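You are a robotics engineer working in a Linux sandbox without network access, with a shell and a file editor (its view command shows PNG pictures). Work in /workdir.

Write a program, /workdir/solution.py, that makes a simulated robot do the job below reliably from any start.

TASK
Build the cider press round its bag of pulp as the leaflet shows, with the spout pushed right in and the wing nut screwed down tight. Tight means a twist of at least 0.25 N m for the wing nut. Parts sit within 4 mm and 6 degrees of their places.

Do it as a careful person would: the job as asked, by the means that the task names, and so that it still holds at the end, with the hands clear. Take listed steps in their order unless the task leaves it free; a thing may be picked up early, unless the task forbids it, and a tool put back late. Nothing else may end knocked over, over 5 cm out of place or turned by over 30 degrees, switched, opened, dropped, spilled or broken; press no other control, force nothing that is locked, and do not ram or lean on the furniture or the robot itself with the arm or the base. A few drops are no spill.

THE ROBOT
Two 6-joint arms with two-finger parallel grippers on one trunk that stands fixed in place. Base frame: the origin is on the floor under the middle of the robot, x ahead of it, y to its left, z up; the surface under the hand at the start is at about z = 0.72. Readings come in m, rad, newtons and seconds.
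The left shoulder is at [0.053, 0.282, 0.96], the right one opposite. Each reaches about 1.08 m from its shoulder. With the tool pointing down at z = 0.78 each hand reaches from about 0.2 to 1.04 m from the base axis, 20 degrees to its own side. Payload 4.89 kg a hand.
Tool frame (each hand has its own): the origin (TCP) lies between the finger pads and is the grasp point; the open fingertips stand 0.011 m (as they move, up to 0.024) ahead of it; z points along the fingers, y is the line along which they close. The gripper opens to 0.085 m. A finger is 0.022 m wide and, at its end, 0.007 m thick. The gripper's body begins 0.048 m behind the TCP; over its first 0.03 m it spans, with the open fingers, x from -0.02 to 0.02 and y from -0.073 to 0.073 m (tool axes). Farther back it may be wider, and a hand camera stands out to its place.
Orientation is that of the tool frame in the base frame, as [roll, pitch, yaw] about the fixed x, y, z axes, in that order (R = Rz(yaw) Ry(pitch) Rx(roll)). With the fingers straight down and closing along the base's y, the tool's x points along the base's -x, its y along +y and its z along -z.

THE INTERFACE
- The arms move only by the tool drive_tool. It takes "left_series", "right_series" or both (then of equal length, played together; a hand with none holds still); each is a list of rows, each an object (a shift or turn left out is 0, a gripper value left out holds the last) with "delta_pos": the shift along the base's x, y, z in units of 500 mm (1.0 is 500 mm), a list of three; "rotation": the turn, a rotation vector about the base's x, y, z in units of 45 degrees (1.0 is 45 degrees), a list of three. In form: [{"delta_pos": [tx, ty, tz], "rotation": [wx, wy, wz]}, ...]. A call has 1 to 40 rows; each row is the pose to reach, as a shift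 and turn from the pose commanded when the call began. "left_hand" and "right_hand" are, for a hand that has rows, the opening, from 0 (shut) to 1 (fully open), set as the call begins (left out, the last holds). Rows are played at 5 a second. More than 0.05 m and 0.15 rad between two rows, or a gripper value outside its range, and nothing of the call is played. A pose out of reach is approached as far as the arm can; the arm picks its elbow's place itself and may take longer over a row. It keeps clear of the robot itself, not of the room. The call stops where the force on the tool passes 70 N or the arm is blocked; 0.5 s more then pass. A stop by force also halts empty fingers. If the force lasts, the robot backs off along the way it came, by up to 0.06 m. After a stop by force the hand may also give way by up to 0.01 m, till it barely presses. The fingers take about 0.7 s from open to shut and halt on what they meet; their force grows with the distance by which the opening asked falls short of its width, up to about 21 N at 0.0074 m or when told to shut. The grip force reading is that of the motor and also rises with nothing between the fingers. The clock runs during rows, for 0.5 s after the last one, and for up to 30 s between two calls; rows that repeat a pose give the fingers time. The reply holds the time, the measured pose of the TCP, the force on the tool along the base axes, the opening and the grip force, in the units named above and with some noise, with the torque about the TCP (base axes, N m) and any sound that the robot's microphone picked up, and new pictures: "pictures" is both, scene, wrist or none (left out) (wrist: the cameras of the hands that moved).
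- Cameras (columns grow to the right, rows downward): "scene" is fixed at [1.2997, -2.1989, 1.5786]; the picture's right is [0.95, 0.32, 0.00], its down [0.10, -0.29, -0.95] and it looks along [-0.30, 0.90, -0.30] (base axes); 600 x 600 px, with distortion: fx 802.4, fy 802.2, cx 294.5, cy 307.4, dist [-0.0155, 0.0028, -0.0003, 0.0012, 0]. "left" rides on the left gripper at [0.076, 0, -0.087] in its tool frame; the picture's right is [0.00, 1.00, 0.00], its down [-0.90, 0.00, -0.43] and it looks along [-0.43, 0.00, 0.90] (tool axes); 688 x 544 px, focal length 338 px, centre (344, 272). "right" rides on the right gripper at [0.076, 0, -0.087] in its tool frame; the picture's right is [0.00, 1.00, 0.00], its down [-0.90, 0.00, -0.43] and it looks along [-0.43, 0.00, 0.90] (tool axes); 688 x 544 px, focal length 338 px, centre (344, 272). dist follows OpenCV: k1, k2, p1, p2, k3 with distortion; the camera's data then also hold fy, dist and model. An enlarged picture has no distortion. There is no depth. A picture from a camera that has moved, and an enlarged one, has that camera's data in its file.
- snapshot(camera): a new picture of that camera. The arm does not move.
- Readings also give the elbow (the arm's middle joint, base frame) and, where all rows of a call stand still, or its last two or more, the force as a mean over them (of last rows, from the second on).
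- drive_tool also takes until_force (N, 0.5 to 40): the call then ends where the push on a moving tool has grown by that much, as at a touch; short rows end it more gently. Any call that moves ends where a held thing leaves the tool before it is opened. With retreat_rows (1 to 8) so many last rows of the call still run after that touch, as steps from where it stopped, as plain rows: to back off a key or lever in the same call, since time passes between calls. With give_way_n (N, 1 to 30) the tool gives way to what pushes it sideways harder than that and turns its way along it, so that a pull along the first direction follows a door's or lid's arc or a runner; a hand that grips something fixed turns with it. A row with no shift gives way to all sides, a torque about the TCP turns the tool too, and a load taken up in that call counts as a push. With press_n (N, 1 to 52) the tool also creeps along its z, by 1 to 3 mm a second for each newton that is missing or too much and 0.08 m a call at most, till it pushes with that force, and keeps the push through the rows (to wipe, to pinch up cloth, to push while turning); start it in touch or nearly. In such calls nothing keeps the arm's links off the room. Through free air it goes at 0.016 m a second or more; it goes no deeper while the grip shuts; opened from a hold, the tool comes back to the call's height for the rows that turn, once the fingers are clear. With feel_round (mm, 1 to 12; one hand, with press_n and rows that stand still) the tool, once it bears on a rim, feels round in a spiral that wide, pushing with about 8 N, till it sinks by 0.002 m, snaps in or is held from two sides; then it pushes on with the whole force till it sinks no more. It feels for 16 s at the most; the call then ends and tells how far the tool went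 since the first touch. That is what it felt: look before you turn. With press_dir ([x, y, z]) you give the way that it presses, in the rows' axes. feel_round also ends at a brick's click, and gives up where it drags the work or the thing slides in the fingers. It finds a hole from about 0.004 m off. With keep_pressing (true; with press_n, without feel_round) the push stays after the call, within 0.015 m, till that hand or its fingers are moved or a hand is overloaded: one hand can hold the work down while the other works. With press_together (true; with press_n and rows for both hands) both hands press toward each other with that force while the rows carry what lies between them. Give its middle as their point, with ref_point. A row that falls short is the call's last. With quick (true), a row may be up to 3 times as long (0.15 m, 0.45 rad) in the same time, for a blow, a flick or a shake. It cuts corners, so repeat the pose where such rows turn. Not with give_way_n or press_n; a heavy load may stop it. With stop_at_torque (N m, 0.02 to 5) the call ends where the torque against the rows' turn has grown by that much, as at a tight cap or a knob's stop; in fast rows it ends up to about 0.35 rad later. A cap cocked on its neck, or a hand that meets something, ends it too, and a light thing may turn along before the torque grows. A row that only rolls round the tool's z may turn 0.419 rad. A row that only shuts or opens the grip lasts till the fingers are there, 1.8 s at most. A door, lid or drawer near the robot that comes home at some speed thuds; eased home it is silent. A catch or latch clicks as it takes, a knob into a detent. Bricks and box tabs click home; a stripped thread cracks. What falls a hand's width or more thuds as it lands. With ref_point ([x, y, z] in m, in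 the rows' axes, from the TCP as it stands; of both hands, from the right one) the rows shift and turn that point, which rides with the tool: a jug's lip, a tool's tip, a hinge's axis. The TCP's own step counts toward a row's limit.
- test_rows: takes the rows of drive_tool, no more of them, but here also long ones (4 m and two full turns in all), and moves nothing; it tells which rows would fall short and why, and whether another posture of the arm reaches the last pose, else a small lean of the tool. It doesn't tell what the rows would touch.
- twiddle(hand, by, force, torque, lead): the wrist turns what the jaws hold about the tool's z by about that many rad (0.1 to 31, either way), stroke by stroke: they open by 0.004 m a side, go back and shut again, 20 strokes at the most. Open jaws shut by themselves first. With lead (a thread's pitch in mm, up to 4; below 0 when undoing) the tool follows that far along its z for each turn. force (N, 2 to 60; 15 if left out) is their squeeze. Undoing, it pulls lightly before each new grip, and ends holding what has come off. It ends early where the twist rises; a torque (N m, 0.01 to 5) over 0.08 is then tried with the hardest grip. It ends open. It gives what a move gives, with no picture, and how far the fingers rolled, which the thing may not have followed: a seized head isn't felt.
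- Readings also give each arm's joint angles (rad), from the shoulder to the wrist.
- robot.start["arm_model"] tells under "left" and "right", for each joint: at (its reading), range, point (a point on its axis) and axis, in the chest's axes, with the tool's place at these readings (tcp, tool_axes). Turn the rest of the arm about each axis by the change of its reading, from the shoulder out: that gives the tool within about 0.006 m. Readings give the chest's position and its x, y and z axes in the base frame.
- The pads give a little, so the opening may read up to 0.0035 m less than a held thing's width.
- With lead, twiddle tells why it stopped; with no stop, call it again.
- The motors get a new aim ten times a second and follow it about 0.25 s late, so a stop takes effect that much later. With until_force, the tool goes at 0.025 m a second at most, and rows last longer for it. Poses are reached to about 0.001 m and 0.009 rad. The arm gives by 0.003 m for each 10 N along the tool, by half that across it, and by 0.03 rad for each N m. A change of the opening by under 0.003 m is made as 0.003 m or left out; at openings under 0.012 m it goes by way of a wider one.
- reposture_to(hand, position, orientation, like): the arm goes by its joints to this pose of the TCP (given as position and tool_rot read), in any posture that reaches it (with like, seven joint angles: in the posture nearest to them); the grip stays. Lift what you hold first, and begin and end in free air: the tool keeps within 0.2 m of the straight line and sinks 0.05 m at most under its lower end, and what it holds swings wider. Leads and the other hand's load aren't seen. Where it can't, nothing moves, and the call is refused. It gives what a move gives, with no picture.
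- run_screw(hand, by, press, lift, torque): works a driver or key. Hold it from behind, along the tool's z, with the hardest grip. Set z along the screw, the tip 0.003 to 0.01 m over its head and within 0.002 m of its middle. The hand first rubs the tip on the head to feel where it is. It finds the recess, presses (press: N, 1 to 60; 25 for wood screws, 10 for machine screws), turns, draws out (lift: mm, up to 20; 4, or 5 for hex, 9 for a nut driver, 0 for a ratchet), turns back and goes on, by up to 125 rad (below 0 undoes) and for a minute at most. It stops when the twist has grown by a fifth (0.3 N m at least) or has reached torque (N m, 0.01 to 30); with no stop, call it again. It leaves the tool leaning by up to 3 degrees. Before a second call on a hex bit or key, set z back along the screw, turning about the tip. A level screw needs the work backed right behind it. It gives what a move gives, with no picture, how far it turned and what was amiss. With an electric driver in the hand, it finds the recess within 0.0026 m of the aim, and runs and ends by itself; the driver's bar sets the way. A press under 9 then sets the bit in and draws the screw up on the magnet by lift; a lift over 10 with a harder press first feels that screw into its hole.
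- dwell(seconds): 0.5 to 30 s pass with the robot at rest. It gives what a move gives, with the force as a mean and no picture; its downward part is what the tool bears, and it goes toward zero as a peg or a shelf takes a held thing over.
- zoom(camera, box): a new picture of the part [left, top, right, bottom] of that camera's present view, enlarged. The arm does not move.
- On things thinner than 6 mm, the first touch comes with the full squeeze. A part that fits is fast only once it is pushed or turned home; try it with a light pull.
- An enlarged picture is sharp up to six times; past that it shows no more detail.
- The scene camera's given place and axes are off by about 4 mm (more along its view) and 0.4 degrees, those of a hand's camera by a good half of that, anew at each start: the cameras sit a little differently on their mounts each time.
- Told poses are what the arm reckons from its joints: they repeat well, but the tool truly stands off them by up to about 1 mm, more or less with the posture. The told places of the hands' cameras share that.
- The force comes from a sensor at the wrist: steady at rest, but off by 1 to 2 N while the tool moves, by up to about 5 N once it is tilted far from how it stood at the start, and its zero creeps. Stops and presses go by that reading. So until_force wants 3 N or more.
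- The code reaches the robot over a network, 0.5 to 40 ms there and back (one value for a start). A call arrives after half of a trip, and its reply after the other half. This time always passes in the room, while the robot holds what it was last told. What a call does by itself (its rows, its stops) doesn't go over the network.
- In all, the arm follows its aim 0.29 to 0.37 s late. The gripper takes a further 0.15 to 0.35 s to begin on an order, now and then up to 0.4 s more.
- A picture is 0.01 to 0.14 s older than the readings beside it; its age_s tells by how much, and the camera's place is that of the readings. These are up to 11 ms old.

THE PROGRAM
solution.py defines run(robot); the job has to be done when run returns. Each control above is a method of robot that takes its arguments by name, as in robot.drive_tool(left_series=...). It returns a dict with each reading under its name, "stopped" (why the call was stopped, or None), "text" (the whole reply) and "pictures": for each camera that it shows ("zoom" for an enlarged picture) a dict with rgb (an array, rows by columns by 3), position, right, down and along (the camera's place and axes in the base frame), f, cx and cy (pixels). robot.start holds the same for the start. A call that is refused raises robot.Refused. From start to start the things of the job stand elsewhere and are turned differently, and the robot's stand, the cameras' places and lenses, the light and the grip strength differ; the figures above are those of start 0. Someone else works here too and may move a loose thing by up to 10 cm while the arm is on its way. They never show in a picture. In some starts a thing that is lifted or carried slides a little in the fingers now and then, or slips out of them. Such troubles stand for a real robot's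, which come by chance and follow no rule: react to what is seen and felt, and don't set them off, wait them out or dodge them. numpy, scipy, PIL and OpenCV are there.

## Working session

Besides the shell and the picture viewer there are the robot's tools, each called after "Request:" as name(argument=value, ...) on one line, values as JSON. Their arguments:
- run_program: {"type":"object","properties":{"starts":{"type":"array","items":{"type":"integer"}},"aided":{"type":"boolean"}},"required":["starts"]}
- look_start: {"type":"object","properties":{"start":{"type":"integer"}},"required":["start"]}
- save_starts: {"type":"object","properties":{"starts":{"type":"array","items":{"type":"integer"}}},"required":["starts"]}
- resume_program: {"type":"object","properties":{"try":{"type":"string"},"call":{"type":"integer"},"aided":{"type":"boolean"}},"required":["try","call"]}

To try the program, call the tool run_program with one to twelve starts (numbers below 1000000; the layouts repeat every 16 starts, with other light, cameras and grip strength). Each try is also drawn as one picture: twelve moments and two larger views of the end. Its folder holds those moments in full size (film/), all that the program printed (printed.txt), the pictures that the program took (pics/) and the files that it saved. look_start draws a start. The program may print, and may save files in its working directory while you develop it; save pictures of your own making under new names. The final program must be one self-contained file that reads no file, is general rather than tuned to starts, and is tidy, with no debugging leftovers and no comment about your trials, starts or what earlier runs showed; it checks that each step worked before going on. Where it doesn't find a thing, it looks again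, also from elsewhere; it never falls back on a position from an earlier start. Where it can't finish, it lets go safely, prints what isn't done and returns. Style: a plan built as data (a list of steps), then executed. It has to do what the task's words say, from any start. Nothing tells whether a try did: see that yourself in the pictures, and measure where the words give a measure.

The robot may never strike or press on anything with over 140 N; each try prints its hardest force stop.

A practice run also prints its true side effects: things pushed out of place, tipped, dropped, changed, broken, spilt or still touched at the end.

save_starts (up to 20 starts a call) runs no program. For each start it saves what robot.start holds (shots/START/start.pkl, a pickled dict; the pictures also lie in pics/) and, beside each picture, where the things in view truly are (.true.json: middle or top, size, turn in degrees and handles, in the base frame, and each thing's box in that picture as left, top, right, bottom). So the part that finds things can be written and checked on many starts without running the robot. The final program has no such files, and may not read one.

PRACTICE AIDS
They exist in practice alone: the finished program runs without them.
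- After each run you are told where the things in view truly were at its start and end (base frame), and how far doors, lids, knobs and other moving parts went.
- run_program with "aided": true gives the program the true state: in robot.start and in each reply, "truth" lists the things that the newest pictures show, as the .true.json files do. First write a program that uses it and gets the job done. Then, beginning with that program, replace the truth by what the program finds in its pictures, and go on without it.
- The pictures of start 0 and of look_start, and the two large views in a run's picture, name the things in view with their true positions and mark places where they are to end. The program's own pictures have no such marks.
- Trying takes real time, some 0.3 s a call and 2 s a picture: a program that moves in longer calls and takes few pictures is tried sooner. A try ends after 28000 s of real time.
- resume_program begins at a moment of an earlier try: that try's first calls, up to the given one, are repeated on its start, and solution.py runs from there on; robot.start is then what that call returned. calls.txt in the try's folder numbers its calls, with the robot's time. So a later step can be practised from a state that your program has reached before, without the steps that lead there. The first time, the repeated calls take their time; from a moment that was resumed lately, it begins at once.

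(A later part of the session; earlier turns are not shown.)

```bash
cd /workdir && wc -l src/*.py && cat dev/fuzz2.py && cat src/65_fallen.py
```

```text
    94 src/10_geometry.py
   194 src/20_shapes.py
   236 src/30_vision.py
   214 src/40_hand.py
   174 src/45_kinds.py
   269 src/50_bench.py
   215 src/60_handling.py
   310 src/65_fallen.py
   401 src/70_job.py
  2107 total
# kinematic dry run of the rescue of a lying part
import sys; sys.path.insert(0,'/workdir/dev')
from fuzz import *
def lying(job,rng,kind,how):
    src=job.known(kind)[rng.integers(len(job.known(kind)))]; job.things.remove(src)
    for _ in range(500):
        p=src.pose[:2,3]+rng.uniform(0,1)*(job.pan.pose[:2,3]-src.pose[:2,3])+rng.normal(size=2)*0.07
        R=turn(z=rng.uniform(0,6.28))@how@shift(*-kind.middle); pts=apply(R,kind.solid.outline[:,:3])
        pose=shift(*p,job.table-pts[:,2].min())@R; pts=apply(pose,kind.solid.outline[:,:3])
        if job.gaps(pts).min()>0.001 and p[0]<POS_EDGE(job) and p[0]>0.3: return pose,job.gaps(pts).min()
HOW={'flat':turn(y=np.pi/2),'edge':turn(x=np.pi/2),'over':turn(x=np.pi),'side':turn(x=np.pi/2),'end':turn(y=np.pi/2)}
def dry2(l,seed,kind,how):
    rng=np.random.default_rng(seed*100+l); job=layout(l,rng); NOTES.clear(); t=time.time()
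    if kind is not THE_SPOUT:
        job.things.remove(job.known(THE_SPOUT)[0]); job.built.append(Thing(THE_SPOUT,SPOUT_SEAT))
        for k in range(rng.integers(13) if kind is A_STAVE else 14):
            job.things.remove(job.stave_for(k)); job.built.append(Thing(A_STAVE,pocket(k)))
    pose,gap=lying(job,rng,kind,HOW[how]); res='ok'; rounds=0; p0=apply(pose,kind.middle)
    for h in job.hands: h.move(h.home)
    try:
        while rounds<3:
            rounds+=1; hand=job.pick_up(kind,pose); kept=[]
            lg=job.let_go; job.let_go=lambda h,*a:(kept.append(lg(h,*a)),kept[-1])[1]
            job.set_up(hand); del job.let_go
            pose=kept[0].pose
            if abs(pose[2,2])>0.99 and (kind.reversible or pose[2,2]>0): break
            if kind is not A_STAVE:
                if pose[2,2]>np.cos(0.7) : break
                rounds+=0; res='tipped %.2f'%np.arccos(pose[2,2]); break
    except Setback as e: res=f'FAIL {e}'
    print(l,seed,kind.name,how,p0[:2].round(2),'gap %.3f'%gap,res,'rounds',rounds,[[round(float(x),2) if not isinstance(x,str) else x for x in n[1:6]] for n in NOTES if n[0]=='NOTE pick'],[n for n in NOTES if n[0]=='UNREACH'],'%.0fs'%(time.time()-t),flush=True)
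if __name__=='__main__':
    for l in eval(sys.argv[1]):
        for seed in eval(sys.argv[2]): dry2(l,seed,eval(sys.argv[3]),sys.argv[4])
# ---------------------------------------------------------------------------------------------
# Parts that have fallen
# ---------------------------------------------------------------------------------------------

SEARCH_STEP, SEARCH_REACH = 0.006, 0.27
GUTTER_DEPTH = 0.02
SEARCH_PLACES = [(0.55, -0.15), (0.55, -0.52), (0.55, 0.22), (0.75, -0.33), (0.75, 0.05)]
MOST_LEAN = 1.1
FREE = np.array([0.003, 0.003, 0.003, 0.1, 0.1, 0.1])


def across_ring(width, height):
    return [(shift(z=height) @ turn(z=angle), width) for angle in ANY_TURN[:12]]


def across_wall(radius, height):
    return [(turn(z=angle) @ shift(radius, 0, height / 2) @ turn(x=np.pi / 2), height) for angle in ANY_TURN[::2]]


# Where the fingers can close on a fallen part: a frame whose y runs from pad to pad, and the width there.
PINCHES = {
    A_STAVE: [(shift(z=height) @ turn(z=angle), width) for height in (0.108, 0.08)
              for angle, width in ((0, STAVE_WIDTH), (np.pi / 2, STAVE_THICKNESS))],
    THE_SPOUT: [(shift(0.005, 0, 0.007), SPOUT_WIDTH), (shift(z=0.004) @ turn(z=np.pi / 2), SPOUT_LENGTH),
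                (shift(0.008, 0, 0.007) @ turn(x=np.pi / 2), SPOUT_HEIGHT)],
    THE_HOOP: [(turn(z=angle) @ shift(TAB_RADIUS, 0, 0.03) @ turn(z=np.pi / 2), 0.004) for angle in (0, np.pi)]
    + across_wall(0.079, HOOP_HEIGHT),
    THE_PLATE: across_ring(0.046, 0.025) + across_wall(0.055, 0.014),
    THE_BLOCK: across_ring(0.054, BLOCK_HEIGHT / 2) + across_wall(0.018, BLOCK_HEIGHT),
    THE_WASHER: across_ring(0.042, WASHER_HEIGHT / 2) + across_wall(0.014, WASHER_HEIGHT),
    THE_NUT: across_ring(0.036, NUT_HEIGHT / 2) + across_wall(0.008, NUT_HEIGHT),
}


def lean(pose):
    """The angle between a pose's z and straight down."""
    return np.arccos(np.clip(-pose[2, 2], -1, 1))


def as_fallen(kind, width):
    """The kind as it is seen and held when it lies anyhow, with that width between the fingers."""
    points = kind.solid.outline[::3, :3]
    return replace(kind, shape=kind.solid, held=None, columns=np.c_[points, np.full(len(points), 0.002)],
                   width=width, opening=min(width + 0.018, FULL_OPENING))


def fallen_grips(kind, pose, table):
    """The ways to grip a thing that lies at that pose: each a penalty, the thing as it is then held, and the grip."""
    ends = [pose, pose @ shift(z=kind.height) @ turn(x=np.pi)] if kind.reversible else [pose]
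    for end, (frame, width) in product(ends, PINCHES[kind]):
        thing = Thing(as_fallen(kind, width), end)
        fingers = np.vstack([gripper_balls(opening) for opening in (width + 0.005, thing.kind.opening)])
        tips = grid([-0.011, 0.011], [-width / 2 - 0.007, width / 2 + 0.007], [fingertip(width)])
        for angle, roll in product(ANY_TURN, (0, np.pi)):
            aimed = frame @ turn(y=angle) @ turn(z=roll)
            rising = (end @ aimed)[2]
            for depth in (0.008, 0.003) if lean(end @ aimed) < MOST_LEAN else ():
                grip = aimed @ shift(z=(depth - 0.011 * abs(rising[0])) / -rising[2] - fingertip(width))
                balls = moved_balls(end @ grip, fingers)
                if (apply(end @ grip, tips)[:, 2].min() > table + 0.0005 and (balls[:, 2] - balls[:, 3]).min() > table
                        and (cdist(balls[:, :3], thing.outline()) - balls[:, 3:]).min() > 0):
                    yield lean(end @ aimed) + 40 * (0.008 - depth), thing, grip


def tumbles(kind):
    """Rotations that between them come near every way in which a thing of that kind can lie."""
    step = min(0.25, 1.2 * SEARCH_STEP / kind.size)
    steepest = np.pi / 2 if kind.reversible or kind is THE_HOOP else np.pi
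    spins = {A_STAVE: ANY_TURN[:12:6], THE_NUT: ANY_TURN[:12], THE_SPOUT: ANY_TURN}.get(kind, [0.0])
    return [turn(z=bearing) @ turn(y=tilt) @ turn(z=spin)
            for tilt in np.linspace(0, steepest, int(steepest / step) + 2)
            for bearing in np.linspace(0, 2 * np.pi, int(2 * np.pi * np.sin(tilt) / step) + 1, endpoint=False)
            for spin in spins]


def polished(views, kind, pose, doubt):
    """The pose of a thing that lies anyhow, with its points within doubt of where that pose has them."""
    centred = shift(*kind.middle)
    trials = np.random.default_rng(0).normal(size=(4, 400, 6)) * (1, 1, 1, 1 / kind.size, 1 / kind.size, 1 / kind.radius)
    trials[:, 0] = 0
    for spread, steps in zip(doubt * np.array([0.6, 0.4, 0.25, 0.15]), trials):
        pose = views.best(kind.solid, pose @ centred @ twist(steps * spread) @ inv(centred), spread)
        pose = views.best(kind.solid, turned_copies(pose, 0.05), spread)
    return views.fit(kind.solid, pose, FREE, (0.002, 0.0012), pose @ centred)


class Rescuer(Handler):
    """Finds parts that lie anyhow, and stands them up again."""

    def fetch(self, kind, suits, which=None):
        """Returns a hand that holds a thing of that kind in a way that suits where it is going."""
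        for hand in self.hands:
            if hand.load is not None and hand.load.kind is kind:
                if suits(hand, inv(hand.gripped)) > 0:
                    return hand
                self.put_on_table(hand, self.free_pose(hand))
        if self.missing(kind):
            # A stave that is hemmed in can wait till the racks are emptier.
            with suppress(OutOfReach) if self.known(kind) else suppress():
                self.find_again(kind)
        thing = self.known(kind)[0] if which is None else which()
        choice = self.choose(thing, suits)
        log('choice', kind.name, choice.rating, choice.hand.side, six(choice.grip @ inv(DOWN)), six(choice.pose))  #DEV
        if choice.rating <= 0:
            self.pass_on(thing, suits)
            return self.fetch(kind, suits, which)
        self.take(thing, choice)
        return choice.hand

    def find_again(self, kind):
        """Find a missing part, and stand it up again if it has fallen."""
        for attempt in range(4):
            self.fallen = []
            if kind is A_STAVE:
                self.count_staves()
            elif attempt == 0:
                with suppress(Setback):
                    self.survey(kind)
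            if not self.missing(kind):
                return
            pose = self.find_fallen(kind)
            if kind.reversible and pose[2, 2] < 0:
                pose = pose @ shift(z=kind.height) @ turn(x=np.pi)
            if kind is not A_STAVE and pose[2, 2] > np.cos(0.1) and pose[2, 3] < self.table + 0.004:
                return self.things.append(Thing(kind, shift(*pose[:2, 3], self.table) @ turn(z=heading(pose))))
            self.set_up(self.pick_up(kind, pose))
        raise Setback(f'the {kind.name} could not be stood up again')

    def look_round(self, place, points=None):
        """Views of a place from four sides, enlarged to the points if any are given."""
        pictures = []
        hands = sorted((hand for hand in self.hands if hand.load is None), key=lambda hand: norm(hand.base - place))
        for side in (-2.3, -0.8, 0.8, 2.3):
            for hand in hands:
                view = self.viewpoint(hand, place, 0.33, side, 0.3 * np.cos(side), 0.3 * np.sin(side))
                if view is not None and self.rating(hand, [view], FULL_OPENING, 0.0) > 0:
                    self.travel(hand, view, FULL_OPENING)
                    pictures.append(hand.look(points))
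                    break
        return Views(pictures) if len(pictures) > 1 else None

    def find_fallen(self, kind):
        """The pose of a thing that lies anyhow, looked for first where it was last seen."""
        enough = 0.35 if kind is THE_HOOP else 0.55
        for x, y in [self.last_seen[:2], *SEARCH_PLACES]:
            place = np.array([x, y, self.table + 0.05])
            views = self.look_round(place)
            pose = views and self.search_fallen(views, kind, place)
            dump(self, kind, place, views, pose)  #DEV
            if pose is None or views.support(kind.solid, pose, 0.001) < 0.7 * enough:
                continue
            middle = apply(pose, kind.middle)
            self.fallen = [Thing(as_fallen(kind, 0.0), pose)]
            views = self.look_round(middle, middle + 1.3 * (self.fallen[0].outline() - middle)) or views
            pose, self.fallen = polished(views, kind, pose, 0.004), []
            log('NOTE fallen', kind.name, views.support(kind.solid, pose, 0.001), apply(pose, kind.middle), pose[:3, 2], pose[:3, 0])  #DEV
            dump(self, kind, None, views, pose)  #DEV
            if views.support(kind.solid, pose, 0.001) > enough:
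                return pose
        raise Setback(f'the {kind.name} could not be found')

    def reliefs(self, corner, count):
        """Height maps of what a thing may rest on: the table, the things, and those with the pan's gutter.

        They have a cell to a millimetre. A last map shows what is near enough to lean on.
        """
        maps = np.full((4, count, count), self.table, np.float32)
        for x, y, top, radius in sorted(self.columns(), key=lambda column: column[2]):
            centre = np.round((np.array([y, x]) - corner[::-1]) * 1000).astype(int).tolist()
            heights = top, top - GUTTER_DEPTH * (radius == RIM_RADIUS), top
            for relief, height, margin in zip(maps[1:], heights, (-3, -3, 8)):
                cv2.circle(relief, centre, int(radius * 1000) + margin, height, -1)
        return maps

    def resting_poses(self, views, kind, place):
        """Batches of poses near the place, in which a thing is held up and shows its colour in the views."""
        spots = grid(span(SEARCH_REACH, SEARCH_STEP), span(SEARCH_REACH, SEARCH_STEP), [self.table]) + (*place[:2], 0)
        above = grid(span(0.012, 0.012), span(0.012, 0.012), np.arange(0.005, 0.26, 0.01))
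        spots = spots[[(views.votes(kind.solid.colour, spot + above) > 1).any() for spot in spots], :2]
        corner = place[:2] - SEARCH_REACH - 0.1
        maps = self.reliefs(corner, int(2000 * (SEARCH_REACH + 0.1)))

        def cells(offsets):
            return np.round(offsets[:, :2] * 1000).astype(int) @ (maps.shape[2], 1)

        under = cells(spots - corner)
        for rotation in tumbles(kind):
            centred = rotation @ shift(*-kind.middle)
            points = apply(centred, kind.solid.outline[::5, :3])
            *lifts, leaning = maps.reshape(4, -1).take(cells(points)[:, None] + under, 1) - np.float32(points[:, 2:])
            heights = np.array([lift.max(0) for lift in lifts])
            downhill = points[points[:, 2].argmin(), :2]
            ahead = points[:, :2] @ downhill / max(norm(downhill), 1e-6)
            kept = abs(np.diff(heights, axis=0, prepend=0)) > 0.003
            for side in (ahead > -0.008, ahead < 0.008):
                kept &= leaning[side].max(0) > heights - 0.006
            poses = np.tile(centred, (kept.sum(), 1, 1))
            poses[:, :3, 3] += np.c_[spots[kept.nonzero()[1]], heights[kept]]
            coloured = (views.votes(kind.solid.colour, apply(poses, kind.solid.faces)) > 1).mean(1) > 0.8
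            if coloured.any():
                yield poses[coloured]

    def search_fallen(self, views, kind, place):
        """The likeliest pose of a thing that lies anyhow near the place, or None."""
        rough = kind.solid._replace(outline=kind.solid.outline[::5])
        batches = [poses[np.argsort(-views.scores(rough, poses, 0.004))[:20]]
                   for poses in self.resting_poses(views, kind, place)]
        if not batches:
            return None
        poses = np.concatenate(batches)
        scores = views.scores(kind.solid, poses, 0.004)
        middles = apply(poses, kind.middle)
        others = [thing.pose for thing in self.things if thing.kind is kind]
        others += [self.pan.pose @ thing.pose for thing in self.built if thing.kind is kind]
        for other in others:
            scores[norm(middles - apply(other, kind.middle), axis=1) < 0.015] = 0
        found = []
        while len(found) < 12 and scores.max() > 0:
            best = scores.argmax()
            pose = polished(views, kind, poses[best], 0.006)
            CANDS.append((scores[best], views.support(kind.solid, pose, 0.001), pose))  #DEV
            found.append(pose)
            scores[(norm(middles - middles[best], axis=1) < 0.02) & (poses[:, :3, 2] @ poses[best, :3, 2] > 0.8)] = 0
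        return max(found, key=lambda pose: views.support(kind.solid, pose, 0.001), default=None)

    def can_work_at(self, hand, tool, opening):
        """A rating of the hand's way to a fallen thing, along its fingers."""
        if (moved_balls(tool, gripper_balls(opening))[:, 2:] @ (1, -1)).min() < self.table - 0.005:
            return -1
        return self.rating(hand, [tool, tool @ shift(z=-HOVER)], opening, HOVER, self.fallen)

    def slot_for(self, hand, kind, grip):
        """A rack and a pose in a free slot of it for a stave that is held by that grip, or None."""
        slots = [(rack, rack.pose @ shift(x, y, RACK_FLOOR)) for rack in self.known(A_RACK) for x, y in RACK_SLOTS]
        rests = [(rack, slot @ turn(z=angle)) for rack, slot in slots for angle in kind.turns
                 if self.gaps(slot[None, :3, 3] + (0, 0, RACK_HEIGHT), ignore=[rack, *self.fallen])[0] > 0.02]
        ratings = [self.rating(hand, [pose @ grip], kind.opening, HOVER, self.fallen) for _, pose in rests]
        return rests[np.argmax(ratings)] if max(ratings, default=-1) > 0.3 else None

    def rest_for(self, hand, kind, grip, tipped):
        """A rack (or None for the table) and a pose there, for a thing held by that grip and tipped by so much."""
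        if kind.solid is SOLID_STAVE and not tipped:
            return self.slot_for(hand, kind, grip)
        axis = np.cross(grip[:3, 2], (0, 0, -1))
        stance = turn(*axis * tipped / max(norm(axis), 1e-6)) @ shift(*-kind.middle)
        stance = shift(z=-apply(stance, kind.solid.outline[:, :3])[:, 2].min()) @ stance
        places = [shift(*place) @ turn(z=angle) for place in self.free_places(kind.size)[:60:6]
                  for angle in ANY_TURN[::3]]
        ratings = [self.can_work_at(hand, place @ stance @ grip, kind.opening) for place in places]
        places = [places[index] for index in np.argsort(ratings)[::-1] if ratings[index] > 0.3]
        if kind.solid is SOLID_STAVE:    # It is only laid down so that a hand can take it from there to a rack.
            takers = [(taker, thing.pose @ hold, thing.kind.opening)
                      for (_, thing, hold), taker in product(fallen_grips(A_STAVE, stance, 0.0), self.hands)
                      if lean(hold) < MOST_LEAN and self.slot_for(taker, thing.kind, hold)]
            places = (place for place in places
                      if any(self.can_work_at(taker, place @ tool, opening) > 0.7 for taker, tool, opening in takers))
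        return next(((None, place @ stance) for place in places), None)

    @staticmethod
    def tippings(kind, grip):
        """How far from upright a thing held by that grip can be set down, the least first."""
        angles = (0.0, np.pi / 2) if kind.solid is SOLID_STAVE else np.arange(0, 1.7, 0.2)
        return [angle for angle in angles if abs(lean(grip) - angle) < MOST_LEAN]

    def pick_up(self, kind, pose):
        """Take up a fallen thing by the grip that lets it be set down most nearly upright; returns the hand."""
        self.fallen = [Thing(as_fallen(kind, 0.0), pose)]
        ways = [(penalty + 4 * tipped + 0.8 * abs(lean(grip) - tipped), thing, grip, tipped)
                for penalty, thing, grip in fallen_grips(kind, pose, self.table) for tipped in self.tippings(kind, grip)]
        hands = [hand for hand in self.hands if hand.load is None]
        for (_, thing, grip, tipped), hand in product(sorted(ways, key=lambda way: way[0]), hands):
            tool = thing.pose @ grip
            if (not any(norm(difference(tool, tried)) < 0.1 for tried in self.fumbles)
                    and self.can_work_at(hand, tool, thing.kind.opening) > 0.2
                    and self.rest_for(hand, thing.kind, grip, tipped)):
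                break
        else:
            raise OutOfReach(f'no hand can get at the fallen {kind.name}')
        log('NOTE pick', hand.side, thing.kind.width, tipped, lean(tool), lean(grip), grip[:3, 3])  #DEV
        self.fumbles.append(tool)
        self.travel(hand, tool @ shift(z=-HOVER), thing.kind.opening)
        self.grasp(hand, thing, grip)
        self.fallen, self.last_seen = [], hand.tool[:3, 3]
        if hand.load.outline(hand.tool)[:, 2].max() < self.table + 0.04:
            self.lift(hand)
        rises = (shift(z=rise) @ hand.aim for rise in np.arange(0.01, 0.2, 0.02))
        clear = next((tool for tool in rises if self.room([tool], hand.width, hand.load) > 0.012), hand.aim)
        if hand.touch(hand.raised(clear, 0.0), 12, 0.005):
            self.let_go(hand)
            raise Setback(f'the {kind.name} is caught')
        if not hand.holds():
            raise Setback(f'the {kind.name} did not come up with the fingers')
        return hand

    def set_up(self, hand):
        """Set a fallen thing down again as nearly upright as may be: a stave in a rack, all else on the table."""
        kind, grip = hand.load.kind, inv(hand.load.pose)
        rests = (self.rest_for(hand, kind, grip, tipped) for tipped in self.tippings(kind, grip))
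        rack, pose = next(filter(None, rests), (None, None))
        if pose is None:
            raise Setback(f'there is no free place for the {kind.name}')
        log('NOTE rest', rack is not None, six(pose))  #DEV
        if rack is None:
            self.travel(hand, shift(z=0.04) @ pose @ grip)
            hand.touch(shift(z=-0.02) @ pose @ grip, 4)
        else:
            self.put_in(hand, rack, inv(rack.pose) @ pose, RACK_HEIGHT + 0.012, RACK_HEIGHT - RACK_FLOOR)
        self.let_go(hand)
```

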